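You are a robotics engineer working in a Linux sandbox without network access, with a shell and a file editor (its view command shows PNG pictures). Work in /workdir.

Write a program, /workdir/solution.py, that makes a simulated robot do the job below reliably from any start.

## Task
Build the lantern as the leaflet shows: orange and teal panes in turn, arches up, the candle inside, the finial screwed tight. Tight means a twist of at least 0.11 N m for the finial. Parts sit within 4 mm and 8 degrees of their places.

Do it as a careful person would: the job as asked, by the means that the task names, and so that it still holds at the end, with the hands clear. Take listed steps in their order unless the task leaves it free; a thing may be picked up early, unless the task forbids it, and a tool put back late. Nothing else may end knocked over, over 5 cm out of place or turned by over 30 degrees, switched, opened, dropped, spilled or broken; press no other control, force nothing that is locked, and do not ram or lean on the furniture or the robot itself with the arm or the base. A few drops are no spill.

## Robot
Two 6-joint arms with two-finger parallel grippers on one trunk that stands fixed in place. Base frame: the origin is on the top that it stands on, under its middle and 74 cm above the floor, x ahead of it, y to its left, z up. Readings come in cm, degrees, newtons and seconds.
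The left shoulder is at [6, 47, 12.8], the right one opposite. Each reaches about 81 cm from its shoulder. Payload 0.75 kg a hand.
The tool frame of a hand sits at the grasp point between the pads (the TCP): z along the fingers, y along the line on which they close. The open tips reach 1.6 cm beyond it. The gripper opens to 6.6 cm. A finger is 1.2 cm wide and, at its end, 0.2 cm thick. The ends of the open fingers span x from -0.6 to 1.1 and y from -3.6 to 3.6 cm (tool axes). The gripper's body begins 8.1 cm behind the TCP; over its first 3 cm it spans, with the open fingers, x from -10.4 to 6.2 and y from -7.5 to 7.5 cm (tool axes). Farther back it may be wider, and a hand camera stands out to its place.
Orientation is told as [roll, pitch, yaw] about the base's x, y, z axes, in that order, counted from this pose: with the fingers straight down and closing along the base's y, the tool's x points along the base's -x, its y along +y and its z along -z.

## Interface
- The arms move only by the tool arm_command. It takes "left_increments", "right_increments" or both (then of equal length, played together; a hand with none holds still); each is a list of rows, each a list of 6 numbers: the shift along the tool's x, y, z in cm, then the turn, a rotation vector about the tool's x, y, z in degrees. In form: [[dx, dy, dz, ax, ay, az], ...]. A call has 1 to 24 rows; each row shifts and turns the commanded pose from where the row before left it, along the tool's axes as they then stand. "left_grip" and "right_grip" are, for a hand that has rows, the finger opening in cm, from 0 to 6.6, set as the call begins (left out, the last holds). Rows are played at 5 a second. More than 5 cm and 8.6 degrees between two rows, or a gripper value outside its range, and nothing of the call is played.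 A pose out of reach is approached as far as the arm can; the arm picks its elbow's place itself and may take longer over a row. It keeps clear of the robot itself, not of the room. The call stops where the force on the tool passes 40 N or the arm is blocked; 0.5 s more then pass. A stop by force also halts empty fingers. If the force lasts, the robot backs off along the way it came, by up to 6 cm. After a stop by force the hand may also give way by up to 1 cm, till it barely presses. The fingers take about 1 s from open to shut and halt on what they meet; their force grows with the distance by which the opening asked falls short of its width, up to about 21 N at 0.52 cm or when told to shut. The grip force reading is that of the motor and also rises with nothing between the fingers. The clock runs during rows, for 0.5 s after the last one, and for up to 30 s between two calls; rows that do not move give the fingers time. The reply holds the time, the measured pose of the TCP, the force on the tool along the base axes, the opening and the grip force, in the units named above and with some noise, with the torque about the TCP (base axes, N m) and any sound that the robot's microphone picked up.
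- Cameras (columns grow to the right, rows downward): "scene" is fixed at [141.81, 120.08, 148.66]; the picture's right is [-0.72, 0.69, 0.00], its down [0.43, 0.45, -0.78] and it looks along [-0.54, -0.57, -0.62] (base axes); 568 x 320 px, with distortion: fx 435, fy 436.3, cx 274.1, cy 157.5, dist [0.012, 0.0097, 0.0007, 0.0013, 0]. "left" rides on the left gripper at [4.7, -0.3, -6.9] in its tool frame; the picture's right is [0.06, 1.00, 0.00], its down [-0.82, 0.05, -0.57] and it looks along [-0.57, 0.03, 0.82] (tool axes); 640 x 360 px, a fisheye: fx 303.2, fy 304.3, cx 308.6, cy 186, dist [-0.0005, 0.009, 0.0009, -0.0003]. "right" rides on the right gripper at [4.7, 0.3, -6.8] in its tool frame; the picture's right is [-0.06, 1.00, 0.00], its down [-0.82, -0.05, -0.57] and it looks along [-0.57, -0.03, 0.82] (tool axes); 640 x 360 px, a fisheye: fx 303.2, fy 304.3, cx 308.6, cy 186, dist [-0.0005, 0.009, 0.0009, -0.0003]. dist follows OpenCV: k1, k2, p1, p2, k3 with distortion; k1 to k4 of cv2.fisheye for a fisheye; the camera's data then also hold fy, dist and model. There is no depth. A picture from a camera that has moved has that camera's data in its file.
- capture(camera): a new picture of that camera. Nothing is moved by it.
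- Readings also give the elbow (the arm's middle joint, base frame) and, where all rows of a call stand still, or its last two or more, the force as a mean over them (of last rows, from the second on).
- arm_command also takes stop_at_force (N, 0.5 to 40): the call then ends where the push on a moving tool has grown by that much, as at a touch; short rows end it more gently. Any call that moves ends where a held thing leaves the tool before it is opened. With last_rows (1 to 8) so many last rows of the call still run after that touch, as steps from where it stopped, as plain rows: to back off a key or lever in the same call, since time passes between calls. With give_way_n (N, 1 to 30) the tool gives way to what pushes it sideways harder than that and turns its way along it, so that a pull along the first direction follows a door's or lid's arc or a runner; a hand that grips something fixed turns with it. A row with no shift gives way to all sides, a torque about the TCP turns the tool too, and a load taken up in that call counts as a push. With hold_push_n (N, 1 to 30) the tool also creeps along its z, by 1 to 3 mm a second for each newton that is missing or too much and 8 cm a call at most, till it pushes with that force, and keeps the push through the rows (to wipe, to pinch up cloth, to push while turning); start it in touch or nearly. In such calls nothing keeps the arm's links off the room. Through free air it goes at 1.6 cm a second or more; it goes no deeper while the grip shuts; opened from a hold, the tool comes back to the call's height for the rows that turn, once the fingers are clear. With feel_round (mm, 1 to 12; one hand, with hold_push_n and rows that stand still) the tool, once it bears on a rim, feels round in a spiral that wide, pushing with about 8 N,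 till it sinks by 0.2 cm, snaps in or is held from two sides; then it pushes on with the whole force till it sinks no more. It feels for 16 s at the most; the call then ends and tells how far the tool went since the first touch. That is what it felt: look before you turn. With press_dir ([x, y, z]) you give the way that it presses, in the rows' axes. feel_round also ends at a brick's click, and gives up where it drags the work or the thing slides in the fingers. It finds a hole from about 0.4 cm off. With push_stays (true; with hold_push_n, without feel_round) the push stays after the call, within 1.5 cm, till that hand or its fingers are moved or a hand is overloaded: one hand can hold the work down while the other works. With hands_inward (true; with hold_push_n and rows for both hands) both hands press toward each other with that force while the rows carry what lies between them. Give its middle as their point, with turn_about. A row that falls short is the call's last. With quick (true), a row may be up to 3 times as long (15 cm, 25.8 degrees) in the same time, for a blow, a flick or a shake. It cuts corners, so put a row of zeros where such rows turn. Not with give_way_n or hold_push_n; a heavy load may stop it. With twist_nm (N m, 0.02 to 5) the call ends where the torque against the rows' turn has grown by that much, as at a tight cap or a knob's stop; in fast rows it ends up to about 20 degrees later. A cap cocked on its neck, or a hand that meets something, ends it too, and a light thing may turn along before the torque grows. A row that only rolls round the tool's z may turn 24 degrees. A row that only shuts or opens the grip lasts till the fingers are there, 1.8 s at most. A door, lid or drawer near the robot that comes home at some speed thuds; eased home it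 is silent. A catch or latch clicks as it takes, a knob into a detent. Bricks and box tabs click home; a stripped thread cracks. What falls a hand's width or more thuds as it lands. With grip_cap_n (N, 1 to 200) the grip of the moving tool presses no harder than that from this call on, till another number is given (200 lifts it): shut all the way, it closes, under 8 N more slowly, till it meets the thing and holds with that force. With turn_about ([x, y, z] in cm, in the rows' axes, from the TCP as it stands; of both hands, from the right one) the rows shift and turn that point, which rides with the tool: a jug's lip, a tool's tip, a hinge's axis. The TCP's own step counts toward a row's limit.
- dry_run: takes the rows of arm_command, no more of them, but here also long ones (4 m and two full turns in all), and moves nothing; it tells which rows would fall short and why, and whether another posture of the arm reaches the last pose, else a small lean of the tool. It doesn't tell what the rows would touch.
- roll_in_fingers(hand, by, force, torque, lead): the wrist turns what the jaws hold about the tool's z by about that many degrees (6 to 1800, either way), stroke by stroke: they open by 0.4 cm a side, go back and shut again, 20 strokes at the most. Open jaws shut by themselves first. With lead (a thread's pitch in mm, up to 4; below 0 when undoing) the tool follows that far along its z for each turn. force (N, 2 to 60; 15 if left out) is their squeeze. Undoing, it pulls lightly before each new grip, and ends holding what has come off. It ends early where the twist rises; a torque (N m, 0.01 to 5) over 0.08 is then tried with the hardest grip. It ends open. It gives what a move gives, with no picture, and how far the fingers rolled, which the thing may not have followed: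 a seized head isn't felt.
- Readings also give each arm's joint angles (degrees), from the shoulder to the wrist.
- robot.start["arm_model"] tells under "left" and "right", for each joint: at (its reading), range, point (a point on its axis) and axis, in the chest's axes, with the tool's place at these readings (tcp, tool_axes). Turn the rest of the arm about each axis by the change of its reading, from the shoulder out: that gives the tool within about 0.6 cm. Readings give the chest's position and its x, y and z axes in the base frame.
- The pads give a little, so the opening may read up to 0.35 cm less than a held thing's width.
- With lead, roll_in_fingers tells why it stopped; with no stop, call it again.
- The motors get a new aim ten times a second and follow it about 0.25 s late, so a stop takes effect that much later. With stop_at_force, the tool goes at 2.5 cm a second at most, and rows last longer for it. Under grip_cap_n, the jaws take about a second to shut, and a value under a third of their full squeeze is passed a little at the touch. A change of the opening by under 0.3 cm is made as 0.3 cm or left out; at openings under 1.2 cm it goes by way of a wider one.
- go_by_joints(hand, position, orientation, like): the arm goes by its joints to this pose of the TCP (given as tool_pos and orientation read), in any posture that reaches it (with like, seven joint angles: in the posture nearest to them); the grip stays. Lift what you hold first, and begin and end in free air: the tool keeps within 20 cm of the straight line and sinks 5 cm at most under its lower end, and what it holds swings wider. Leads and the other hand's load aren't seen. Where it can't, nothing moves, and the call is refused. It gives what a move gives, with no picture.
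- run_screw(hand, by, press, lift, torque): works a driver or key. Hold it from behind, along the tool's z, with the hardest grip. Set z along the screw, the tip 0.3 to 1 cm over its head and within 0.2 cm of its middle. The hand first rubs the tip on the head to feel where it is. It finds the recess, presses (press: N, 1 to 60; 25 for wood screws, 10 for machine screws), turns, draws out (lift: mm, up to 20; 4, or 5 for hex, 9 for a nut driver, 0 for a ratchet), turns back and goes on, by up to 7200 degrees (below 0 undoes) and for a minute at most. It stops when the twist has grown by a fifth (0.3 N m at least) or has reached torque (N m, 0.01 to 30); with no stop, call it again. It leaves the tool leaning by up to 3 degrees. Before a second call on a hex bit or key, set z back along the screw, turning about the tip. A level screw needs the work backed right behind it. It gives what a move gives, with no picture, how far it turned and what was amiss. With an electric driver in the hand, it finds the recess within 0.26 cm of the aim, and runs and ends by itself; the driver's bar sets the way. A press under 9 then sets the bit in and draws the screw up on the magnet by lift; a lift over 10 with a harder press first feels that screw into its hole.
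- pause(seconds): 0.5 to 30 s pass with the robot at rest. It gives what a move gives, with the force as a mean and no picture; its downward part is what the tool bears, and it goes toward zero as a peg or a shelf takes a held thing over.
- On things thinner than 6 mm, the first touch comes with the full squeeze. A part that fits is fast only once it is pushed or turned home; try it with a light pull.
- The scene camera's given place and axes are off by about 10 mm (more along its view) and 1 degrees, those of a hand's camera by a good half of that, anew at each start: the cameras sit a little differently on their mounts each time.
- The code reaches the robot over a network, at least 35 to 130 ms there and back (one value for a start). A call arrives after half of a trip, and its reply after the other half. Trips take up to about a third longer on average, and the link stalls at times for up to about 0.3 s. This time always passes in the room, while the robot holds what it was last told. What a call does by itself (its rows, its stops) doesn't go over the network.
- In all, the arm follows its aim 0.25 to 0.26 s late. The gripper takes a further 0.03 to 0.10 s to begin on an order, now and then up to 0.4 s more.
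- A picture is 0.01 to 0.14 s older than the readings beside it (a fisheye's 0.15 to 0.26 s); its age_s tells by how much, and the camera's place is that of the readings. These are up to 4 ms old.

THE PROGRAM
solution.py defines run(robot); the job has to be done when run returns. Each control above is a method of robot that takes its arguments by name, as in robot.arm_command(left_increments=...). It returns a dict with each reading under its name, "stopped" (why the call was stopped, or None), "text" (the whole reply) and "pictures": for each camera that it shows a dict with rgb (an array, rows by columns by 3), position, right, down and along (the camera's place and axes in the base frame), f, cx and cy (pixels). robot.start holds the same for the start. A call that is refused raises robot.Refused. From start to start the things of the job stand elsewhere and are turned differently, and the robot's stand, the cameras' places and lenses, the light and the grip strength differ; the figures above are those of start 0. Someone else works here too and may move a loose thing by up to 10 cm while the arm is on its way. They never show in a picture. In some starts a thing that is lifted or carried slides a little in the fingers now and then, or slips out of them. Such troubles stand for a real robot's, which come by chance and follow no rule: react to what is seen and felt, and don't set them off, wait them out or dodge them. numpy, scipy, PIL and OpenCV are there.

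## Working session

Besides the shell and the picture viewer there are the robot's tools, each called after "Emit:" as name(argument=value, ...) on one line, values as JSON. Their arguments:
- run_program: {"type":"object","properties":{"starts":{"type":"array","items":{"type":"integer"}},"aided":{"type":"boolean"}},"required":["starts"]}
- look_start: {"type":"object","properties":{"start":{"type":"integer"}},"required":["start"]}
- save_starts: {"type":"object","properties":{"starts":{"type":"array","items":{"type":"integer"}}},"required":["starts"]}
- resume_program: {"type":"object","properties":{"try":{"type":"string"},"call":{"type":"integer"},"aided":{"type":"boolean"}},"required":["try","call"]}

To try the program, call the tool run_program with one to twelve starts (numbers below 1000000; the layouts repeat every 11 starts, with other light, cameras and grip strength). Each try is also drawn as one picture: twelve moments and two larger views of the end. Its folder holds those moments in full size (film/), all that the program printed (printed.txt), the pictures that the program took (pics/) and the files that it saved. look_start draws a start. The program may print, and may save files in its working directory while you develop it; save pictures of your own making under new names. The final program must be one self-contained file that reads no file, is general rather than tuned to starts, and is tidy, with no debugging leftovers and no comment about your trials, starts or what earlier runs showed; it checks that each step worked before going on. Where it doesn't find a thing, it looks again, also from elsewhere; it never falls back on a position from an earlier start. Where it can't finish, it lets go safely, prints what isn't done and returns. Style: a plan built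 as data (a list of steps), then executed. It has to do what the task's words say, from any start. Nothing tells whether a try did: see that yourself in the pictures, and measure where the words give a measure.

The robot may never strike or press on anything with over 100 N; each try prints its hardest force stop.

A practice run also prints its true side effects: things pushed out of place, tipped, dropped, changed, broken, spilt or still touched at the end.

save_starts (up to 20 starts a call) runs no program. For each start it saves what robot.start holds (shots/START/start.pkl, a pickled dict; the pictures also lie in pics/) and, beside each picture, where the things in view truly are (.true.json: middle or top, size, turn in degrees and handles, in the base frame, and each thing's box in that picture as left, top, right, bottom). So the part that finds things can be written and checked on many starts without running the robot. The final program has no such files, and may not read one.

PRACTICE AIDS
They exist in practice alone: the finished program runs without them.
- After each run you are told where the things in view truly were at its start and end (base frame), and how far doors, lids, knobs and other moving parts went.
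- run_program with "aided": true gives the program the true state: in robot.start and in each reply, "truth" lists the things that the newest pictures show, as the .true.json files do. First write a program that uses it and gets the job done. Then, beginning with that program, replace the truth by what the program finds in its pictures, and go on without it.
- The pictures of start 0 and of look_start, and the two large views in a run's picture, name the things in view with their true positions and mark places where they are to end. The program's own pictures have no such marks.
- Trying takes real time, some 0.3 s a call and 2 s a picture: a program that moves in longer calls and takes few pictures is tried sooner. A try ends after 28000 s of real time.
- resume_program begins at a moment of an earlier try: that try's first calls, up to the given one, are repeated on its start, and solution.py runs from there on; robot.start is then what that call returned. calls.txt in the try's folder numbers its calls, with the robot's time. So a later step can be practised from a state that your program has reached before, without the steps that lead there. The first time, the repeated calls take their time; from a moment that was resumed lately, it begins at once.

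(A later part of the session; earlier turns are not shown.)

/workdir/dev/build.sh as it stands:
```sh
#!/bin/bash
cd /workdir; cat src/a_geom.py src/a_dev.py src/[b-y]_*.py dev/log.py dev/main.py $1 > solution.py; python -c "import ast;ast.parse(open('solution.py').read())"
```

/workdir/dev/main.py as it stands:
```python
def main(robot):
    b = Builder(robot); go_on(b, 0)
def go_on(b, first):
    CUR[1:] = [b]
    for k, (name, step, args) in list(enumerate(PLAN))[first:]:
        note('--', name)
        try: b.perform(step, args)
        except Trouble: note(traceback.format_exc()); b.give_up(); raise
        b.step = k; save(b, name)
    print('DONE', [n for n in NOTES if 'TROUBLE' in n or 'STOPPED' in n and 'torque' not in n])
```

```bash
cd /workdir && cat src/c_shape.py src/d_parts.py src/e_view.py src/f_calib.py
```

```text
# ----------------------------------------------------------------------------
# Shapes: edges (point and direction) to match, and convex solids that hide edges
# ----------------------------------------------------------------------------


def segment(a, b, step=0.4, trim=0.15):
    a, b = np.asarray(a, float), np.asarray(b, float)
    length = np.linalg.norm(b - a)
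    t = np.linspace(trim / length, 1 - trim / length, max(2, int(length / step)))[:, None]
    return np.hstack([a + t * (b - a), np.tile((b - a) / length, (len(t), 1))])


def arc(radius, z, first=0, last=360, step=0.4):
    n = max(2, int(np.radians(last - first) * radius / step))
    a = first + (last - first) * (np.arange(n) + 0.5) / n
    return np.hstack([polar(radius, a, z), polar(1, a + 90)])


def outline(corners, step=0.4, trim=0.15):
    return np.vstack([segment(a, b, step, trim) for a, b in zip(corners, np.roll(corners, -1, 0))])


def faces(*polygons):
    """The planes (outward normal, distance) of the convex solid around some polygons."""
    planes = ConvexHull(np.vstack(polygons)).equations * [1, 1, 1, -1]
    return planes[np.unique(planes.round(4) + 0.0, axis=0, return_index=True)[1]]


def rectangle(x, y, z):
    return np.array([[x, y, z], [-x, y, z], [-x, -y, z], [x, -y, z]], float)


def hexagon(radius, z):
    return polar(radius, np.arange(6) * 60.0, z)


def moved_edges(T, edges):
    return np.hstack([apply(T, edges[:, :3]), edges[:, 3:] @ T[:3, :3].T])


def moved_solids(T, solids, grow=0.0):
    out = []
    for planes in solids:
        normals = planes[:, :3] @ T[:3, :3].T
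        out.append(np.c_[normals, planes[:, 3] + normals @ T[:3, 3] + grow])
    return out


def hidden(points, eye, solids):
    """Which points one of the solids hides from the eye."""
    out = np.zeros(len(points), bool)
    for planes in solids:
        a = points @ planes[:, :3].T - planes[:, 3]
        b = planes[:, :3] @ eye - planes[:, 3]
        t = a / np.where(np.abs(a - b) < 1e-9, 1e-9, a - b)
        enter = np.where((a > 0) & (b <= 0), t, 0).max(1)
        leave = np.where((a <= 0) & (b > 0), t, 1).min(1)
        out |= (enter < leave) & ~((a > 0) & (b > 0)).any(1)
    return out


class Shape:
    """Sharp edges, cones (for their outlines), prints on faces that look along their +y, and solids."""

    def __init__(self):
        self.lines, self.cones, self.prints, self.solids = np.zeros((0, 6)), [], [], []

    def draw(self, *edges):
        self.lines = np.vstack([self.lines, *edges])
        return self

    def prism(self, lower, upper, step=0.5, rims=(True, True), ribs=True):
        self.solids.append(faces(lower, upper))
        self.draw(*[outline(np.asarray(p), step) for p, on in zip((lower, upper), rims) if on])
        return self.draw(*[segment(a, b, step, 0.1) for a, b in zip(lower, upper) if ribs])

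    def cone(self, r0, z0, r1, z1, step=0.4, rims=(True, True), sides=True):
        around = np.arange(16) * 22.5
        self.solids.append(faces(polar(r0, around, z0), polar(r1, around, z1)))
        if sides:
            self.cones.append((np.eye(4), r0, z0, r1, z1, step))
        return self.draw(*[arc(r, z, step=step) for r, z, on in zip((r0, r1), (z0, z1), rims) if on])

    def add(self, other, T=np.eye(4)):
        self.cones += [(T @ cone[0], *cone[1:]) for cone in other.cones]
        self.prints += [(T @ face, lines) for face, lines in other.prints]
        self.solids += moved_solids(T, other.solids)
        return self.draw(moved_edges(T, other.lines))

    def edges(self, eye):
        """The edges and outlines that the eye (in the shape's frame) can see."""
        parts = [self.lines] + [moved_edges(face, lines) for face, lines in self.prints
                                if unit(apply(inverse(face), eye))[1] > 0.3]
        for T, r0, z0, r1, z1, step in self.cones:
            e = apply(inverse(T), eye)
            c = (r0 + (r1 - r0) / (z1 - z0) * (e[2] - z0)) / (np.hypot(e[0], e[1]) + 1e-9)
            for side in (-1, 1) if abs(c) < 0.98 else ():
                a = np.degrees(np.arctan2(e[1], e[0]) + side * np.arccos(c))
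                parts.append(moved_edges(T, segment(polar(r0, a, z0), polar(r1, a, z1), step, 0.1)))
        edges = np.vstack(parts)
        edges = edges[np.abs(np.sum(unit(edges[:, :3] - eye) * edges[:, 3:], 1)) < 0.992]
        return edges[~hidden(edges[:, :3], eye, moved_solids(np.eye(4), self.solids, -0.04))]


def finger_shape(width):
    """Both fingers, in the frame of the fingertips."""
    def cut(side, depth, thickness):
        back, front, gap = -0.52 - 0.363 * depth, 0.52 + 0.175 * depth, 0.101 * depth
        corners = np.array([[front, gap, -depth], [back, gap, -depth], [back, thickness, -depth], [front, thickness, -depth]])
        return (corners + [0, width / 2, 0]) * [1, side, 1]

    shape = Shape()
    for side in (-1, 1):
        tip, root = cut(side, 0, 0.004), cut(side, 3, 1.525)
        shape.draw(segment(tip[0], tip[1], 0.1, 0.2), segment(tip[3], root[3], 0.25, 0.3),
                   segment(tip[1], root[1], 0.25, 0.3))
        shape.solids += [faces(tip, cut(side, 8, 4.06)), faces(cut(side, 4.9, 4.6), cut(side, 8, 8.0))]
    return shape


# ----------------------------------------------------------------------------
# The parts of the kit
# ----------------------------------------------------------------------------

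SOCKET_RADIUS, SOCKET_TOP = 6.5, 2.6
POST_HEIGHT, PEG, PANE_HEIGHT, COLLAR_TOP = 12.7, 1.8, 10.8, 7.41


def base_shape():
    sixth = Shape().cone(1.35, 0.9, 1.35, SOCKET_TOP, rims=(False, False), sides=False)
    sixth.draw(arc(1.35, SOCKET_TOP, -100, 100, 0.35),
               outline(polar(0.82, np.array([180, 300, 60]), SOCKET_TOP), 0.35, 0.3))
    wall = Shape().prism(rectangle(0.46, 3.25, 0.9), rectangle(0.46, 3.25, SOCKET_TOP), rims=(False, False), ribs=False)
    wall.draw(*[segment([x, -1.8, SOCKET_TOP], [x, 1.8, SOCKET_TOP]) for x in (-0.46, 0.46)])
    shape = Shape().prism(hexagon(9, 0), hexagon(9, 0.6), 0.55)
    for k in range(6):
        shape.add(sixth, turn(2, 60 * k) @ shift(SOCKET_RADIUS))
        shape.add(wall, turn(2, 60 * k + 30) @ shift(SOCKET_RADIUS * np.cos(np.pi / 6)))
    return shape.cone(2.41, 0.6, 2.41, 2.27, 0.5, (False, True), False).draw(arc(1.99, 2.27, step=0.5))


def post_shape():
    third = Shape().draw(arc(0.875, POST_HEIGHT, 16, 104, 0.22), arc(0.88, PEG, 16, 104, 0.15),
                         segment([0.335, -0.2, POST_HEIGHT], [0.335, 0.2, POST_HEIGHT], 0.13, 0.08))
    for y in (-0.2, 0.2):
        third.draw(segment([0.335, y, POST_HEIGHT], [0.875, y, POST_HEIGHT], 0.13, 0.1),
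                   segment([0.875, y, PEG], [0.875, y, POST_HEIGHT], 0.7, 0.4))
    shape = Shape().cone(0.88, PEG, 0.88, POST_HEIGHT, 0.5, (False, False))
    shape.prism(*[polar(0.645, np.array([180, 300, 60]), z) for z in (0.1, PEG)], 0.25, (True, False))
    for k in range(3):
        shape.add(third, turn(2, 120 * k))
    return shape


def candle_shape():
    shape = Shape().cone(1.9, 0.1, 1.9, 5.3, 0.3, (True, False)).cone(1.9, 5.3, 1.87, 5.48, 0.3, (False, True), False)
    return shape.cone(0.13, 5.8, 0.46, 6.62, 0.2, (False, False)).cone(0.46, 6.62, 0.06, 7.75, 0.2, (False, False))


def box_shape(x, y, z, step=0.5):
    return Shape().prism(rectangle(x / 2, y / 2, 0), rectangle(x / 2, y / 2, z), step)


def pane_shape():
    half = np.array([[1.81, 0, 0.84], [1.81, 0, 7.4], [1.55, 0, 8.35], [1.0, 0, 8.98], [0.42, 0, 9.45], [0, 0, 10.1]])
    shape, window = box_shape(5.63, 0.27, PANE_HEIGHT, 0.35), outline(np.vstack([half, half[-2::-1] * [-1, 1, 1]]), 0.3)
    shape.prints = [(turn(2, side) @ shift(y=0.135), window) for side in (0, 180)]
    return shape


def roof_shape():
    shape = Shape().prism(hexagon(8, 0), hexagon(8.5, 1.43), ribs=False)
    shape.solids.append(faces(hexagon(8.5, 1.43), hexagon(5.31, 2.48)))
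    shape.prism(hexagon(5.31, 2.48), hexagon(4.5, 3.97))
    shape.prism(hexagon(4.5, 3.97), hexagon(1.4, 5.67), rims=(False, False))
    return shape.cone(1.5, 5.4, 1.5, COLLAR_TOP, 0.3, (False, True)).cone(0.3, COLLAR_TOP, 0.3, 8.1, 0.2, (False, True))


def finial_shape():
    shape = Shape().cone(1.35, 0, 1.35, 1.35, 0.2).cone(1.35, 1.35, 0.7, 1.68, rims=(False, False), sides=False)
    return shape.cone(0.7, 1.68, 0.965, 2.46, 0.2, (False, False)).cone(0.965, 2.46, 0.07, 3.8, 0.2, (True, False))


BASE, POST, CANDLE, ROOF, FINIAL = base_shape(), post_shape(), candle_shape(), roof_shape(), finial_shape()
MAST_RADIUS = 2.3
MAST = Shape().cone(5.5, 0, 5.5, 3).cone(4, 3, 4, 10).cone(MAST_RADIUS, 10, MAST_RADIUS, 70)
# Where the leaflet may stand, leaning away: ahead of the work, or behind the mast
STANDS = [faces(grid([x, 70 * way], [-45, 45], [0]), grid([x + 20 * way, 70 * way], [-45, 45], [28]))
          for x, way in ((34, 1), (-6, -1))]
PANE, BLOCK, RACK = pane_shape(), box_shape(9.6, 15, 2.4), box_shape(7, 21.2, 2.1)
BLOCK_SEATS = [shift(x, y, 0.7) for x in (-2.5, 2.5) for y in (-5, 0, 5)]
RACK_SEATS = [shift(0, y, 0.5) for y in np.arange(-9, 10, 3.6)]
SOCKETS = [turn(2, 60 * k) @ shift(SOCKET_RADIUS, 0, 0.9) for k in range(6)]
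SLOTS = [turn(2, 60 * k + 30) @ shift(SOCKET_RADIUS * np.cos(np.pi / 6), 0, SOCKET_TOP) @ turn(2, 90) for k in range(6)]


# ----------------------------------------------------------------------------
# Pictures of the hand cameras, and fitting shapes to them
# ----------------------------------------------------------------------------


def sample(image, uv):
    uv = np.asarray(uv, np.float32)
    flat = uv.reshape(-1, 2)
    padded = np.vstack([flat, np.zeros((-len(flat) % 1024, 2), np.float32)]).reshape(-1, 1024, 2)
    out = cv2.remap(image, padded, None, cv2.INTER_LINEAR, borderMode=cv2.BORDER_REPLICATE)
    return out.reshape((-1,) + image.shape[2:])[:len(flat)].reshape(uv.shape[:-1] + image.shape[2:])


class Fit:
    """A fitted pose, the share of its edges that were found, and how well they pin it."""

    def __init__(self, pose, share, count, information):
        self.pose, self.share, self.count, self.information = pose, share, count, information

    def merit(self):
        return self.share * self.count


class View:
    def __init__(self, picture, arm):
        self.rgb, self.arm, self.q, self.width = picture["rgb"], arm, arm.q.copy(), arm.width
        self.focal = np.array([picture["f"], picture["fy"]])
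        self.centre = np.array([picture["cx"], picture["cy"]])
        self.dist = np.array(picture["dist"], float)
        self.size = np.array(self.rgb.shape[1::-1])
        self.image = cv2.GaussianBlur(12 * np.sqrt(self.rgb.astype(np.float32) + 4), (0, 0), 0.7)
        self.fields = {}
        self.locate()

    def locate(self, correction=np.eye(4)):
        """Place the camera by the arm's calibration."""
        self.hand = correction @ self.arm.pose_at(self.q)
        self.camera = self.hand @ self.arm.eye
        self.eye = self.camera[:3, 3]
        self.fingers = moved_solids(self.hand, finger_shape(self.width).solids, 0.1)

    def project(self, points):
        c = (np.asarray(points, float) - self.eye) @ self.camera[:3, :3]
        r = np.hypot(c[..., 0], c[..., 1]) + 1e-12
        t = np.arctan2(r, c[..., 2])
        bent = t * np.polyval(np.r_[self.dist[::-1], 1], t * t)
        return self.centre + self.focal * c[..., :2] * (bent / r)[..., None]

    def inside(self, uv, border=4):
        return (np.all((uv > border) & (uv < self.size - border), -1)
                & (np.linalg.norm((uv - self.centre) / self.focal, axis=-1) < 1.02))

    def shows(self, points, blockers=()):
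        return self.inside(self.project(points)) & ~hidden(points, self.eye, self.fingers + list(blockers))

    def colours(self, points):
        """The colours at these points, with the table as white."""
        smooth = cv2.GaussianBlur(self.rgb.astype(np.float32), (0, 0), 1.0)
        around = grid(span(20, 1.5), span(20, 1.5), [0.0]) + [*self.eye[:2], 0]
        table = sample(smooth, self.project(around[self.shows(around)])) + 1
        table = table[table.min(1) >= np.median(table.min(1))]
        return sample(smooth, self.project(points)) / np.median(table, 0)

    def visible(self, shape, T, blockers):
        edges = shape.edges(apply(inverse(T), self.eye))
        return edges[self.shows(apply(T, edges[:, :3]), blockers)]

    def crossing(self, edges):
        """Where edges lie in the picture, and the directions along and across them."""
        uv = self.project(edges[:, :3])
        along = unit(self.project(edges[:, :3] + 0.01 * edges[:, 3:]) - uv)
        return uv, along, along[:, ::-1] * [-1, 1]

    def find_edges(self, edges, reach):
        """The nearest clear edge of the picture across each given one, within reach pixels."""
        uv, along, across = self.crossing(edges)
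        s = span(reach + 1, 0.5)
        line = uv[:, None] + s[:, None] * across[:, None]
        profile = sum(sample(self.image, line + k * along[:, None]) for k in (-1, 0, 1)) / 3
        slope = np.linalg.norm(profile[:, 2:] - profile[:, :-2], axis=2) / np.sqrt(3)
        s, middle = s[2:-2], slope[:, 1:-1]
        peaks = (middle >= slope[:, :-2]) & (middle >= slope[:, 2:]) & (middle > 2.0)
        merit = peaks * np.minimum(middle, 10) * np.exp(-(s / reach) ** 2)
        i, k = merit.argmax(1), np.arange(len(edges))
        a, b, c = slope[k, i], slope[k, i + 1], slope[k, i + 2]
        offset = s[i] + np.clip(0.25 * (a - c) / np.minimum(a - 2 * b + c, -1e-6), -0.25, 0.25)
        return uv + offset[:, None] * across, across, merit.max(1) > 0

    def misses(self, T, edges, found, across, ok):
        """How far (pixels) the found edges are from those of the pose T, and how a change of T moves these."""
        points = apply(T, edges[:, :3])
        uv = self.project(points)
        pull = np.stack([np.sum((self.project(points + 0.01 * T[:3, k]) - uv) * across, 1) / 0.01 for k in range(3)], 1)
        return np.sum((found - uv) * across, 1), np.hstack([pull, np.radians(np.cross(edges[:, :3], pull))]), ok

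    def edge_field(self, blur):
        """For each pixel the direction (as a doubled angle) of the edges near it."""
        if blur not in self.fields:
            gx, gy = (cv2.Sobel(self.image, cv2.CV_32F, 1 - k, k, scale=1 / 8) for k in (0, 1))
            xx, yy, xy = (gx * gx).mean(2), (gy * gy).mean(2), (gx * gy).mean(2)
            self.fields[blur] = cv2.GaussianBlur(np.dstack([xx - yy, 2 * xy]) / (xx + yy + 9)[..., None], (0, 0), blur)
        return self.fields[blur]

    def sweep(self, shape, T, offsets, blockers=(), blur=1.5, points=160):
        """Rate many small changes of a pose (rows of 6) by the edges under the shape."""
        edges = self.visible(shape, T, blockers)
        if len(edges) < 8:
            return np.zeros(len(offsets))
        edges = edges[::max(1, len(edges) // points)]
        across = self.crossing(moved_edges(T, edges))[2]
        doubled = np.c_[across[:, 0] ** 2 - across[:, 1] ** 2, 2 * across[:, 0] * across[:, 1]]
        ratings = []
        for some in np.array_split(offsets, len(offsets) // 400 + 1):
            turns = Rotation.from_rotvec(some[:, 3:], degrees=True).as_matrix()
            places = apply(T, edges[:, :3] @ turns.transpose(0, 2, 1) + some[:, None, :3])
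            ratings.append(np.sum(sample(self.edge_field(blur), self.project(places)) * doubled, 2).mean(1))
        return np.concatenate(ratings)


def fit_pose(views, shape, T, sigma, blockers=(), reaches=(5, 3, 2, 2), prior=None):
    """Fit a shape's pose; sigma tells how far (cm, degrees, in its frame) it may be from the prior."""
    prior = T if prior is None else prior
    stiffness = np.diag(1 / np.maximum(np.asarray(sigma, float), 1e-4) ** 2)
    for reach in reaches:
        shown = [(view, view.visible(shape, T, blockers)) for view in views]
        matches = [(view, edges, *view.find_edges(moved_edges(T, edges), reach)) for view, edges in shown if len(edges) >= 8]
        if not matches:
            return Fit(prior, 0.0, 0, np.zeros((6, 6)))
        for _ in range(3):
            miss, J, ok = map(np.concatenate, zip(*[view.misses(T, *match) for view, *match in matches]))
            weight = ok / (1 + (miss / (0.25 * reach)) ** 2) / (0.5 * reach) ** 2
            information = J.T @ (J * weight[:, None])
            away = to_vector(inverse(prior) @ T)
            T = T @ from_vector(np.linalg.solve(information + stiffness, J.T @ (weight * miss) - stiffness @ away))
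    good = ok & (np.abs(miss) < 0.9)
    return Fit(T, good.mean(), int(good.sum()), information)


def search_pose(views, shape, T, offsets, sigma, blockers=(), blur=1.5, keep=2):
    """Sweep, then fit from the best few places."""
    rating, fits = sum(view.sweep(shape, T, offsets, blockers, blur) for view in views), []
    steps = np.array([np.diff(np.unique(c)).min() if np.ptp(c) else 1 for c in offsets.T])
    for _ in range(min(keep, len(offsets))):
        best = offsets[rating.argmax()]
        fits.append(fit_pose(views, shape, T @ from_vector(best), sigma, blockers))
        rating[np.all(np.abs(offsets - best) < 2.5 * steps, 1)] = -np.inf
    return max(fits, key=Fit.merit)


def changes(x=(0, 1), y=(0, 1), z=(0, 1), roll=(0, 1), pitch=(0, 1), yaw=(0, 1)):
    """All combinations of changes of a pose, each given as (half range, step)."""
    return grid(*[span(*r) for r in (x, y, z, roll, pitch, yaw)])


# ----------------------------------------------------------------------------
# Calibration: the camera against the fingertips, and the joints against the lantern's base
# ----------------------------------------------------------------------------


def calibrate_eye(arm, views):
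    """Find the fingertips in the pictures, and so the camera's place on the hand."""
    found = []
    for view in views:
        fingers, view.fingers = Shape().draw(moved_edges(inverse(arm.eye), finger_shape(view.width).lines)), []
        fit = search_pose([view], fingers, view.camera, changes((2.2, 0.12), (2.2, 0.12), (3.5, 0.25)),
                          [1, 1, 1, 0.8, 0.8, 0.8], blur=2.5, keep=4)
        vnote("  eye", round(fit.share, 2), fit.count, to_vector(inverse(view.camera) @ fit.pose))
        if fit.share > 0.8 and fit.count > 30:
            found.append(to_vector(inverse(view.camera) @ fit.pose))
    if not found:
        raise Trouble("the %s camera does not show its fingertips" % arm.side)
    arm.eye = arm.eye @ inverse(from_vector(np.median(found, 0)))
    for view in views:
        view.locate()


ERROR_SIGMA = np.r_[[1.5] * 6, [0.7] * 3, [0.15] * 3, [0.6] * 3]


def calibrate_joints(series):
    """Fit the arms' errors to series of sightings (view, fit) in each of which the base stood still.

    Gives the pose of the base in the last series.
    """
    series = [sightings for sightings in series if sightings]
    arms = list({view.arm.side: view.arm for sightings in series for view, _ in sightings}.values())
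    places, terms = [level(sightings[0][1].pose) for sightings in series], []
    for k, sightings in enumerate(series):
        for view, fit in sightings:
            spread = np.linalg.inv(fit.information + 1e-4 * np.eye(6)) + np.diag([0.06] * 3 + [0.15] * 3) ** 2
            terms.append((view, k, inverse(view.hand) @ fit.pose, np.linalg.cholesky(np.linalg.inv(spread)).T))

    def unpack(x):
        errors = {arm.side: x[15 * k:15 * k + 15] for k, arm in enumerate(arms)}
        moves = x[15 * len(arms):].reshape(-1, 3)
        return errors, [place @ upright(m[0], m[1], 0, m[2]) for place, m in zip(places, moves)]

    def misses(x):
        errors, poses = unpack(x)
        out = [e / ERROR_SIGMA for e in errors.values()]
        for view, k, seen, weight in terms:
            miss = to_vector(inverse(view.arm.pose_at(view.q, errors[view.arm.side]) @ seen) @ poses[k])
            miss[5] = wrap(miss[5], 60)
            out.append(weight @ miss)
        return np.concatenate(out)

    x = least_squares(misses, np.zeros(15 * len(arms) + 3 * len(places)), max_nfev=6).x
    result = least_squares(misses, x, loss="soft_l1", f_scale=2.0, max_nfev=10)
    note("  calibration", len(terms), round(result.cost))
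    errors, poses = unpack(result.x)
    for arm in arms:
        arm.errors = errors[arm.side]
    return poses[-1]
```

```bash
cd /workdir && dev/build.sh && cat dev/stats.py
```

```text
import sys, re, glob, numpy as np, collections
np.set_printoptions(suppress=True, precision=2, linewidth=170)
def rows(pats):
    for pat in pats:
        for f in sorted(glob.glob('/workdir/runs/%s/notes.txt' % pat)):
            step = ''
            for l in open(f):
                m = re.match(r'(\d+)-- (.*)', l)
                if m: step = re.sub(r'orange |teal |the | \d', '', m.group(2)); continue
                m = re.match(r'(\d+)  ([a-z][a-z ]*[a-z]) ([-\d. ]*)\[([^\]]*)\]', l)
                if m:
                    try: yield f.split('/')[3], int(m.group(1)), step, m.group(2), [float(x) for x in m.group(3).split()], np.array([float(x) for x in m.group(4).split()])
                    except ValueError: pass
if __name__ == '__main__':
    D = collections.defaultdict(list)
    for run, n, step, what, pre, v in rows(sys.argv[2:]):
        if re.match(sys.argv[1], what) and what != 'pane': D[step, what + (' %.1f' % pre[0] if what == 'sink' else '')].append(np.r_[pre[:1] or [0], v])
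    for k, v in sorted(D.items()):
        v = np.array(v); print('%-28s n=%3d' % (' '.join(k), len(v)), 'min0 %.2f' % v[:, 0].min(), 'med', np.median(v[:, 1:], 0), 'maxdev', np.abs(v - np.median(v, 0)).max(0)[1:])
```

Emit:
run_program(starts=[306,307,308,309,311,314], aided=true)

```text
start 306: the program ran to its end; ended at 1302 s after 720 calls; force stops 0; side effects: none; picture: runs/052_start306/film.png
truly, at the start (base frame, cm): lantern base middle [15.0, -5.7, 1.3], turned 92.0 degrees; lantern post middle [25.4, -36.9, 7.1], turned -149.0 degrees; orange pane middle [22.1, 10.9, 5.9], turned 161.0 degrees; lantern post middle [22.8, -32.6, 7.1], turned -149.0 degrees; orange pane middle [23.3, 14.3, 5.9], turned 161.0 degrees; lantern post middle [20.3, -28.3, 7.1], turned -149.0 degrees; orange pane middle [24.5, 17.7, 5.9], turned 161.0 degrees; lantern post middle [21.1, -39.5, 7.1], turned -149.0 degrees; teal pane middle [25.6, 21.1, 5.9], turned 161.0 degrees; lantern post middle [18.5, -35.2, 7.1], turned -149.0 degrees; teal pane middle [26.8, 24.5, 5.9], turned 161.0 degrees; lantern post middle [16.0, -30.9, 7.1], turned -149.0 degrees; teal pane middle [28.0, 27.9, 5.9], turned 161.0 degrees; battery candle middle [7.4, -24.5, 3.9], turned 98.0 degrees; lantern roof middle [7.7, 15.3, 4.1], turned 94.0 degrees; finial middle [2.2, -33.6, 1.9], turned 126.0 degrees
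truly, at the end (base frame, cm): lantern base middle [16.9, 1.1, 1.3], turned 92.0 degrees; lantern post middle [11.1, 4.2, 7.3], turned -89.0 degrees; orange pane middle [19.5, 6.0, 8.0], turned 152.0 degrees; lantern post middle [22.3, 4.6, 7.3], turned -88.0 degrees; lantern post middle [16.6, 7.6, 7.3], turned 92.0 degrees; orange pane middle [19.7, -3.6, 8.0], turned 32.0 degrees; lantern post middle [17.1, -5.3, 7.3], turned -88.0 degrees; teal pane middle [14.0, 5.9, 8.0], turned 32.0 degrees; lantern post middle [11.4, -2.3, 7.3], turned -148.0 degrees; teal pane middle [14.2, -3.8, 8.0], turned 152.0 degrees; lantern post middle [22.6, -1.9, 7.3], turned -148.0 degrees; teal pane middle [22.4, 1.3, 8.0], turned 92.0 degrees; lantern roof middle [16.7, 1.1, 16.7], turned 92.0 degrees; finial middle [16.7, 1.1, 21.8], turned -106.0 degrees; post block middle [20.7, -33.9, 1.2], turned 121.0 degrees; pane rack middle [25.1, 19.4, 1.1], turned 71.0 degrees
DONE ["537  STOPPED stopped in row 4 (right hand): the force on the tool changed by as much as was asked; the commanded pose now lies on the row's line, as far along as the tool got"]

start 307: the program ran to its end; ended at 1287 s after 734 calls; force stops 0; side effects: none; picture: runs/052_start307/film.png
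truly, at the start (base frame, cm): lantern base middle [19.6, -4.1, 1.3], turned 72.0 degrees; lantern post middle [23.3, -34.6, 7.1], turned 143.0 degrees; orange pane middle [23.6, 11.8, 5.9], turned 167.0 degrees; lantern post middle [26.3, -30.6, 7.1], turned 143.0 degrees; orange pane middle [24.4, 15.3, 5.9], turned 167.0 degrees; lantern post middle [29.3, -26.6, 7.1], turned 143.0 degrees; orange pane middle [25.2, 18.8, 5.9], turned 167.0 degrees; lantern post middle [19.3, -31.6, 7.1], turned 143.0 degrees; teal pane middle [26.0, 22.3, 5.9], turned 167.0 degrees; lantern post middle [22.3, -27.6, 7.1], turned 143.0 degrees; teal pane middle [26.9, 25.8, 5.9], turned 167.0 degrees; lantern post middle [25.3, -23.6, 7.1], turned 143.0 degrees; teal pane middle [27.7, 29.3, 5.9], turned 167.0 degrees; battery candle middle [4.7, -21.3, 3.9], turned 83.0 degrees; lantern roof middle [3.0, 21.2, 4.1], turned 87.0 degrees; finial middle [12.9, -33.4, 1.9], turned 98.0 degrees
truly, at the end (base frame, cm): lantern base middle [18.5, 0.7, 1.3], turned 47.0 degrees; lantern post middle [14.0, -4.0, 7.3], turned -134.0 degrees; orange pane middle [23.8, 2.2, 8.0], turned 107.0 degrees; lantern post middle [16.6, 6.9, 7.3], turned 106.0 degrees; orange pane middle [17.1, -4.8, 8.0], turned -12.0 degrees; lantern post middle [20.3, -5.5, 7.3], turned 167.0 degrees; teal pane middle [19.8, 6.1, 8.0], turned 166.0 degrees; lantern post middle [24.8, -0.8, 7.3], turned -133.0 degrees; lantern post middle [22.9, 5.4, 7.3], turned 166.0 degrees; teal pane middle [22.5, -3.2, 8.0], turned -134.0 degrees; lantern roof middle [18.3, 0.7, 16.7], turned 107.0 degrees; finial middle [18.3, 0.7, 21.8], turned -145.0 degrees; post block middle [24.2, -29.1, 1.2], turned 53.0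 degrees; pane rack middle [25.6, 20.6, 1.1], turned 77.0 degrees
DONE ["555  STOPPED stopped in row 4 (right hand): the force on the tool changed by as much as was asked; the commanded pose now lies on the row's line, as far along as the tool got"]

start 308: the program ran to its end; ended at 1259 s after 720 calls; force stops 0; side effects: none; picture: runs/052_start308/film.png
truly, at the start (base frame, cm): lantern base middle [18.3, -3.8, 1.3], turned 104.0 degrees; lantern post middle [28.2, -33.6, 7.1], turned 161.0 degrees; orange pane middle [28.2, 15.8, 5.9], turned -173.0 degrees; lantern post middle [29.9, -28.9, 7.1], turned 161.0 degrees; orange pane middle [27.8, 19.4, 5.9], turned -173.0 degrees; lantern post middle [31.5, -24.1, 7.1], turned 161.0 degrees; orange pane middle [27.4, 23.0, 5.9], turned -173.0 degrees; lantern post middle [23.5, -31.9, 7.1], turned 161.0 degrees; teal pane middle [26.9, 26.5, 5.9], turned -173.0 degrees; lantern post middle [25.2, -27.2, 7.1], turned 161.0 degrees; teal pane middle [26.5, 30.1, 5.9], turned -173.0 degrees; lantern post middle [26.8, -22.5, 7.1], turned 161.0 degrees; teal pane middle [26.0, 33.7, 5.9], turned -173.0 degrees; battery candle middle [11.3, -20.9, 3.9], turned 87.0 degrees; lantern roof middle [5.7, 22.6, 4.1], turned 88.0 degrees; finial middle [16.6, -33.1, 1.9], turned 88.0 degrees
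truly, at the end (base frame, cm): lantern base middle [17.7, 1.1, 1.3], turned 105.0 degrees; lantern post middle [13.1, -3.5, 7.3], turned -135.0 degrees; orange pane middle [19.2, 6.5, 8.0], turned 165.0 degrees; lantern post middle [16.0, 7.4, 7.3], turned 104.0 degrees; orange pane middle [21.6, -2.9, 8.0], turned -136.0 degrees; lantern post middle [19.3, -5.2, 7.3], turned 165.0 degrees; lantern post middle [23.9, -0.6, 7.3], turned -136.0 degrees; teal pane middle [16.2, -4.3, 8.0], turned 166.0 degrees; lantern post middle [22.3, 5.6, 7.3], turned 164.0 degrees; teal pane middle [23.1, 2.5, 8.0], turned 104.0 degrees; lantern roof middle [17.6, 1.2, 16.7], turned 104.0 degrees; finial middle [17.6, 1.2, 21.8], turned -93.0 degrees; post block middle [27.5, -28.1, 1.2], turned 71.0 degrees; pane rack middle [27.1, 24.9, 1.1], turned 97.0 degrees
DONE []

start 309: the program ran to its end; ended at 1251 s after 706 calls; force stops 0; side effects: none; picture: runs/052_start309/film.png
truly, at the start (base frame, cm): lantern base middle [17.4, -2.2, 1.3], turned 56.0 degrees; lantern post middle [26.9, -30.1, 7.1], turned 169.0 degrees; orange pane middle [32.2, 17.7, 5.9], turned -160.0 degrees; lantern post middle [27.8, -25.2, 7.1], turned 169.0 degrees; orange pane middle [31.0, 21.1, 5.9], turned -160.0 degrees; lantern post middle [28.8, -20.3, 7.1], turned 169.0 degrees; orange pane middle [29.7, 24.5, 5.9], turned -160.0 degrees; lantern post middle [22.0, -29.1, 7.1], turned 169.0 degrees; teal pane middle [28.5, 27.9, 5.9], turned -160.0 degrees; lantern post middle [22.9, -24.2, 7.1], turned 169.0 degrees; teal pane middle [27.2, 31.2, 5.9], turned -160.0 degrees; lantern post middle [23.9, -19.3, 7.1], turned 169.0 degrees; teal pane middle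 [26.0, 34.6, 5.9], turned -160.0 degrees; battery candle middle [12.6, -24.4, 3.9], turned 126.0 degrees; lantern roof middle [2.8, 20.0, 4.1], turned 93.0 degrees; finial middle [3.3, -29.1, 1.9], turned 62.0 degrees
truly, at the end (base frame, cm): lantern base middle [17.5, 1.5, 1.3], turned 56.0 degrees; lantern post middle [20.4, -4.3, 7.3], turned 176.0 degrees; orange pane middle [22.6, 3.9, 8.0], turned 116.0 degrees; lantern post middle [24.0, 1.1, 7.3], turned -124.0 degrees; lantern post middle [21.1, 6.9, 7.3], turned 55.0 degrees; orange pane middle [17.0, -4.1, 8.0], turned 176.0 degrees; lantern post middle [13.9, -3.9, 7.3], turned -124.0 degrees; teal pane middle [17.9, 7.1, 8.0], turned 176.0 degrees; lantern post middle [14.7, 7.3, 7.3], turned 115.0 degrees; teal pane middle [22.1, -1.7, 8.0], turned -124.0 degrees; lantern roof middle [17.4, 1.5, 16.7], turned 116.0 degrees; finial middle [17.4, 1.5, 21.8], turned -165.0 degrees; post block middle [25.4, -24.7, 1.2], turned 79.0 degrees; pane rack middle [29.1, 26.2, 1.1], turned 110.0 degrees
DONE []

start 311: the program ran to its end; ended at 1376 s after 777 calls; force stops 0; side effects: none; picture: runs/052_start311/film.png
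truly, at the start (base frame, cm): lantern base middle [15.0, 4.0, 1.3], turned -89.0 degrees; lantern post middle [3.9, 28.4, 7.1], turned 17.0 degrees; orange pane middle [4.3, -9.8, 5.9], turned -14.0 degrees; lantern post middle [5.4, 23.6, 7.1], turned 17.0 degrees; orange pane middle [3.4, -13.3, 5.9], turned -14.0 degrees; lantern post middle [6.8, 18.9, 7.1], turned 17.0 degrees; orange pane middle [2.6, -16.8, 5.9], turned -14.0 degrees; lantern post middle [8.7, 29.9, 7.1], turned 17.0 degrees; teal pane middle [1.7, -20.2, 5.9], turned -14.0 degrees; lantern post middle [10.1, 25.1, 7.1], turned 17.0 degrees; teal pane middle [0.8, -23.7, 5.9], turned -14.0 degrees; lantern post middle [11.6, 20.3, 7.1], turned 17.0 degrees; teal pane middle [-0.1, -27.2, 5.9], turned -14.0 degrees; battery candle middle [26.6, 23.1, 3.9], turned -78.0 degrees; lantern roof middle [30.1, -23.0, 4.1], turned -69.0 degrees; finial middle [33.1, 26.1, 1.9], turned -107.0 degrees
truly, at the end (base frame, cm): lantern base middle [16.4, -1.5, 1.3], turned -96.0 degrees; lantern post middle [11.2, 2.3, 7.3], turned 143.0 degrees; orange pane middle [19.8, 2.9, 8.0], turned -37.0 degrees; lantern post middle [10.4, -4.1, 7.3], turned 83.0 degrees; orange pane middle [10.9, -0.9, 8.0], turned -97.0 degrees; lantern post middle [15.7, -7.9, 7.3], turned -97.0 degrees; orange pane middle [18.6, -6.6, 8.0], turned -157.0 degrees; lantern post middle [17.1, 4.9, 7.3], turned 84.0 degrees; teal pane middle [14.3, 3.6, 8.0], turned -156.0 degrees; lantern post middle [22.3, 1.1, 7.3], turned 24.0 degrees; teal pane middle [13.0, -6.1, 8.0], turned 144.0 degrees; lantern post middle [21.6, -5.4, 7.3], turned -36.0 degrees; teal pane middle [21.9, -2.2, 8.0], turned 83.0 degrees; lantern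 roof middle [16.4, -1.6, 16.7], turned -37.0 degrees; finial middle [16.4, -1.6, 21.8], turned 12.0 degrees; post block middle [7.8, 24.4, 1.2], turned -73.0 degrees
DONE []

start 314: the program ran to its end; ended at 1310 s after 698 calls; force stops 0; side effects: none; picture: runs/052_start314/film.png
truly, at the start (base frame, cm): lantern base middle [15.9, -3.9, 1.3], turned 75.0 degrees; lantern post middle [23.1, -33.7, 7.1], turned 164.0 degrees; orange pane middle [19.7, 10.2, 5.9], turned 179.0 degrees; lantern post middle [24.5, -28.8, 7.1], turned 164.0 degrees; orange pane middle [19.8, 13.8, 5.9], turned 179.0 degrees; lantern post middle [25.8, -24.0, 7.1], turned 164.0 degrees; orange pane middle [19.8, 17.4, 5.9], turned 179.0 degrees; lantern post middle [18.3, -32.3, 7.1], turned 164.0 degrees; teal pane middle [19.9, 21.0, 5.9], turned 179.0 degrees; lantern post middle [19.7, -27.5, 7.1], turned 164.0 degrees; teal pane middle [19.9, 24.6, 5.9], turned 179.0 degrees; lantern post middle [21.0, -22.7, 7.1], turned 164.0 degrees; teal pane middle [20.0, 28.2, 5.9], turned 179.0 degrees; battery candle middle [11.0, -25.3, 3.9], turned 58.0 degrees; lantern roof middle [5.4, 21.7, 4.1], turned 93.0 degrees; finial middle [1.5, -27.3, 1.9], turned 85.0 degrees
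truly, at the end (base frame, cm): lantern base middle [16.7, -0.5, 1.3], turned 101.0 degrees; lantern post middle [11.8, -4.7, 7.3], turned -139.0 degrees; orange pane middle [18.5, 4.8, 8.0], turned 161.0 degrees; lantern post middle [15.4, 5.9, 7.3], turned -139.0 degrees; orange pane middle [20.3, -4.7, 8.0], turned -139.0 degrees; lantern post middle [17.9, -6.8, 7.3], turned 161.0 degrees; lantern post middle [22.8, -2.6, 7.3], turned -139.0 degrees; teal pane middle [14.8, -5.7, 8.0], turned -19.0 degrees; lantern post middle [21.5, 3.8, 7.3], turned 162.0 degrees; teal pane middle [22.2, 0.5, 8.0], turned -78.0 degrees; lantern roof middle [16.6, -0.6, 16.7], turned 40.0 degrees; finial middle [16.6, -0.6, 21.8], turned -134.0 degrees; post block middle [22.0, -28.3, 1.2], turned 74.0 degrees; pane rack middle [19.8, 19.4, 1.1], turned 89.0 degrees
DONE []
```

```bash
cd /workdir; grep -B7 -A5 "537  STOPPED" runs/052_start306/notes.txt | cut -c1-140; python dev/stats.py 'check|sight|anchor|held|roof|top' '052*' '051*' | cut -c1-150; for s in runs/052*; do grep -E "tight|error|TROUBLE|MISSED" $s/notes.txt | cut -c1-70 | tr '\n' ';'; echo; done
```

```text
524  check 0.75 399 [ 0.01  0.02 -0.1  -0.19 -0.03 -0.2 ]
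== state 525 the roof t=836
525-- the finial
525  grasp 1.6 10 120
529  sight finial 0.84 87 [-0.09  0.15  0.18  0.32 -0.12  0.  ]
533  width 2.6 [ 0.05 -0.01  0.13 -0.11  0.44 -0.22]
533  aside 2.0 -17.0 [ -0.     0.    -0.   -22.41] 0.0 10.0
537  STOPPED stopped in row 4 (right hand): the force on the tool changed by as much as was asked; the commanded pose now lies on the row's 
537  down [ 0.03  0.03 -0.06 -0.    0.1   0.04] 0.06
540  grasp 0.7 0 105
543  sight finial 0.89 87 [ 0.06  0.07  0.1   0.33 -0.03 -0.  ]
546  width 2.45 [ 0.04 -0.04  0.06  0.22  0.1   0.3 ]
548  watch 1.29 [ 6. 12. 22.] 45
candle anchor                n= 60 min0 0.76 med [ 0.02 -0.11  0.14 -0.1  -0.1   0.18] maxdev [0.46 0.28 0.38 0.64 0.85 0.8 ]
candle check                 n= 12 min0 0.69 med [-0.03 -0.02  0.09 -0.06  0.01  0.  ] maxdev [0.05 0.11 0.03 0.53 0.41 0.01]
candle held                  n= 48 min0 0.66 med [ 0.    0.    0.01 -0.02 -0.03  0.  ] maxdev [0.08 0.07 0.14 0.43 0.56 0.71]
candle sight base            n= 60 min0 0.77 med [ 0.   -0.01 -0.01  0.01  0.   -0.01] maxdev [0.06 0.08 0.17 0.43 0.34 0.18]
candle sight candle          n= 12 min0 0.73 med [-0.01 -0.02  0.05  0.05  0.15  0.  ] maxdev [0.29 0.52 0.23 0.33 0.69 0.  ]
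check finial anchor          n= 11 min0 0.75 med [ 0.    0.13 -0.22 -0.01  0.03  0.31] maxdev [0.3  0.41 0.24 0.54 0.76 1.08]
check finial check           n= 11 min0 0.53 med [-0.03  0.06  0.    0.35 -0.08  0.  ] maxdev [0.15 0.14 0.14 0.54 1.36 0.04]
check finial sight base      n= 11 min0 0.65 med [ 0.03 -0.19  0.44 -0.41 -0.32 -0.25] maxdev [0.23 0.29 0.35 0.43 0.82 1.05]
finial anchor                n= 22 min0 0.66 med [-0.01 -0.03  0.15 -0.25 -0.07 -0.01] maxdev [0.29 0.45 0.41 0.68 1.47 0.83]
finial held                  n= 22 min0 0.55 med [ 0.01  0.    0.03 -0.08 -0.36 -0.04] maxdev [0.12 0.09 0.26 0.21 0.92 1.51]
finial sight base            n= 22 min0 0.80 med [ 0.   -0.01 -0.07  0.01  0.03 -0.01] maxdev [0.14 0.19 0.3  0.56 0.41 0.77]
finial sight fallen part     n=  2 min0 0.63 med [ 0.01  0.25 -0.04  0.   -0.2  -0.32] maxdev [0.02 0.07 0.24 0.02 0.24 2.81]
finial sight finial          n= 23 min0 0.00 med [ 0.05 -0.03  0.02  0.06 -0.12  0.  ] maxdev [0.27 0.5  0.31 0.65 0.5  0.  ]
pane anchor                  n=295 min0 0.54 med [ 0.04 -0.04  0.09 -0.08  0.11 -0.04] maxdev [0.49 0.61 0.68 1.32 1.06 1.04]
pane check                   n= 72 min0 0.59 med [-0.03  0.    0.02  0.11 -0.01  0.12] maxdev [0.17 0.16 0.19 0.88 0.71 3.83]
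pane held                    n=223 min0 0.54 med [ 0.01  0.    0.01  0.01  0.03 -0.02] maxdev [0.58 0.05 1.22 0.83 9.63 0.95]
pane sight base              n=295 min0 0.48 med [0. 0. 0. 0. 0. 0.] maxdev [0.21 0.32 0.23 0.78 0.78 0.77]
pane sight pane rack         n= 72 min0 0.60 med [ 0.    0.01  0.   -0.01 -0.01  0.01] maxdev [0.4  0.59 0.33 0.69 0.8  0.64]
post anchor                  n=361 min0 0.60 med [ 0.05 -0.11  0.17 -0.06 -0.05  0.12] maxdev [0.51 0.79 0.79 1.21 1.25 1.48]
post check                   n= 72 min0 0.64 med [ 0.01  0.03  0.04  0.02 -0.03 -0.08] maxdev [0.1  0.08 0.25 0.71 1.03 2.08]
post held                    n=289 min0 0.56 med [ 0.    0.    0.01 -0.02  0.07  0.01] maxdev [0.25 0.09 1.45 1.28 2.51 3.18]
post sight base              n=361 min0 0.68 med [0.   0.   0.01 0.   0.   0.  ] maxdev [0.17 0.2  0.31 0.92 0.99 0.91]
post sight post block        n= 72 min0 0.69 med [ 0.    0.02 -0.01  0.01 -0.02 -0.01] maxdev [0.19 0.23 0.2  0.46 0.35 0.55]
roof anchor                  n= 53 min0 0.57 med [0.02 0.   0.01 0.05 0.01 0.01] maxdev [0.26 0.35 0.6  0.53 0.49 0.87]
roof check                   n= 18 min0 0.15 med [-0.01  0.01 -0.11 -0.01 -0.01 -0.1 ] maxdev [0.17 0.13 1.65 0.64 0.96 2.15]
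roof held                    n= 36 min0 0.54 med [ 0.    0.    0.01  0.01 -0.07 -0.01] maxdev [0.08 0.1  0.1  0.49 1.22 0.32]
roof sight base              n= 13 min0 0.56 med [ 0.    0.03 -0.04 -0.04  0.04 -0.11] maxdev [0.11 0.15 0.11 0.43 0.46 0.32]
roof sight roof              n= 14 min0 0.11 med [ 0.07 -0.07 -0.06  0.08 -0.07  0.15] maxdev [1.56 1.66 0.67 0.71 0.4  3.91]
set base sight base          n= 54 min0 0.85 med [ 0.    0.    0.02  0.01  0.06 -0.01] maxdev [0.38 0.32 0.14 0.4  0.4  8.36]
straighten roof anchor       n= 59 min0 0.61 med [-0.03 -0.02  0.05 -0.04 -0.13 -0.11] maxdev [0.32 0.39 0.45 1.27 0.9  1.47]
straighten roof held         n= 15 min0 0.57 med [ 0.    0.    0.    0.   -0.01  0.03] maxdev [0.09 0.07 0.11 0.4  0.43 0.42]
straighten roof roof         n= 44 min0 0.52 med [ 0.07 -0.03  0.06 -0.05  0.01 -1.02] maxdev [0.55 0.59 0.55 4.42 4.34 7.32]
straighten roof top          n= 11 min0 0.73 med [-0.11  0.01  0.07  0.08  0.13 -0.54] maxdev [0.22 0.2  0.23 1.2  0.39 1.1 ]
678  tight 7 -87.0;691  error [ 0.06  0.03  0.13  0.21  0.19 -6.82] False;714  error [-0.09  0.1  -0.08 -0.02 -0.   -0.17] False;
691  tight 7 -88.0;704  error [ 0.06  0.11  0.11 -0.56  0.17 -6.99] False;728  error [-0.08  0.06 -0.1  -0.37 -0.17 -0.27] False;
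676  tight 7 -72.0;688  error [ 0.08 -0.    0.15  0.2   0.33 -6.02] False;714  error [ 0.1   0.09 -0.08 -0.3   0.04 -0.53] False;
662  tight 7 -68.0;674  error [ 0.05  0.08  0.07 -0.38  0.32 -6.11] False;700  error [-0.08  0.08 -0.17 -0.08 -0.09  0.18] False;
739  tight 7 -73.0;750  error [ 0.05 -0.04  0.1   0.24  0.04 -5.69] False;771  error [-0.02 -0.09  0.04 -0.06 -0.1  -0.59] False;
654  tight 7 -75.0;666  error [ 0.13  0.03  0.19  0.2   0.37 -6.38] False;692  error [-0.07 -0.04 -0.11  0.06 -0.07 -0.89] False;
```

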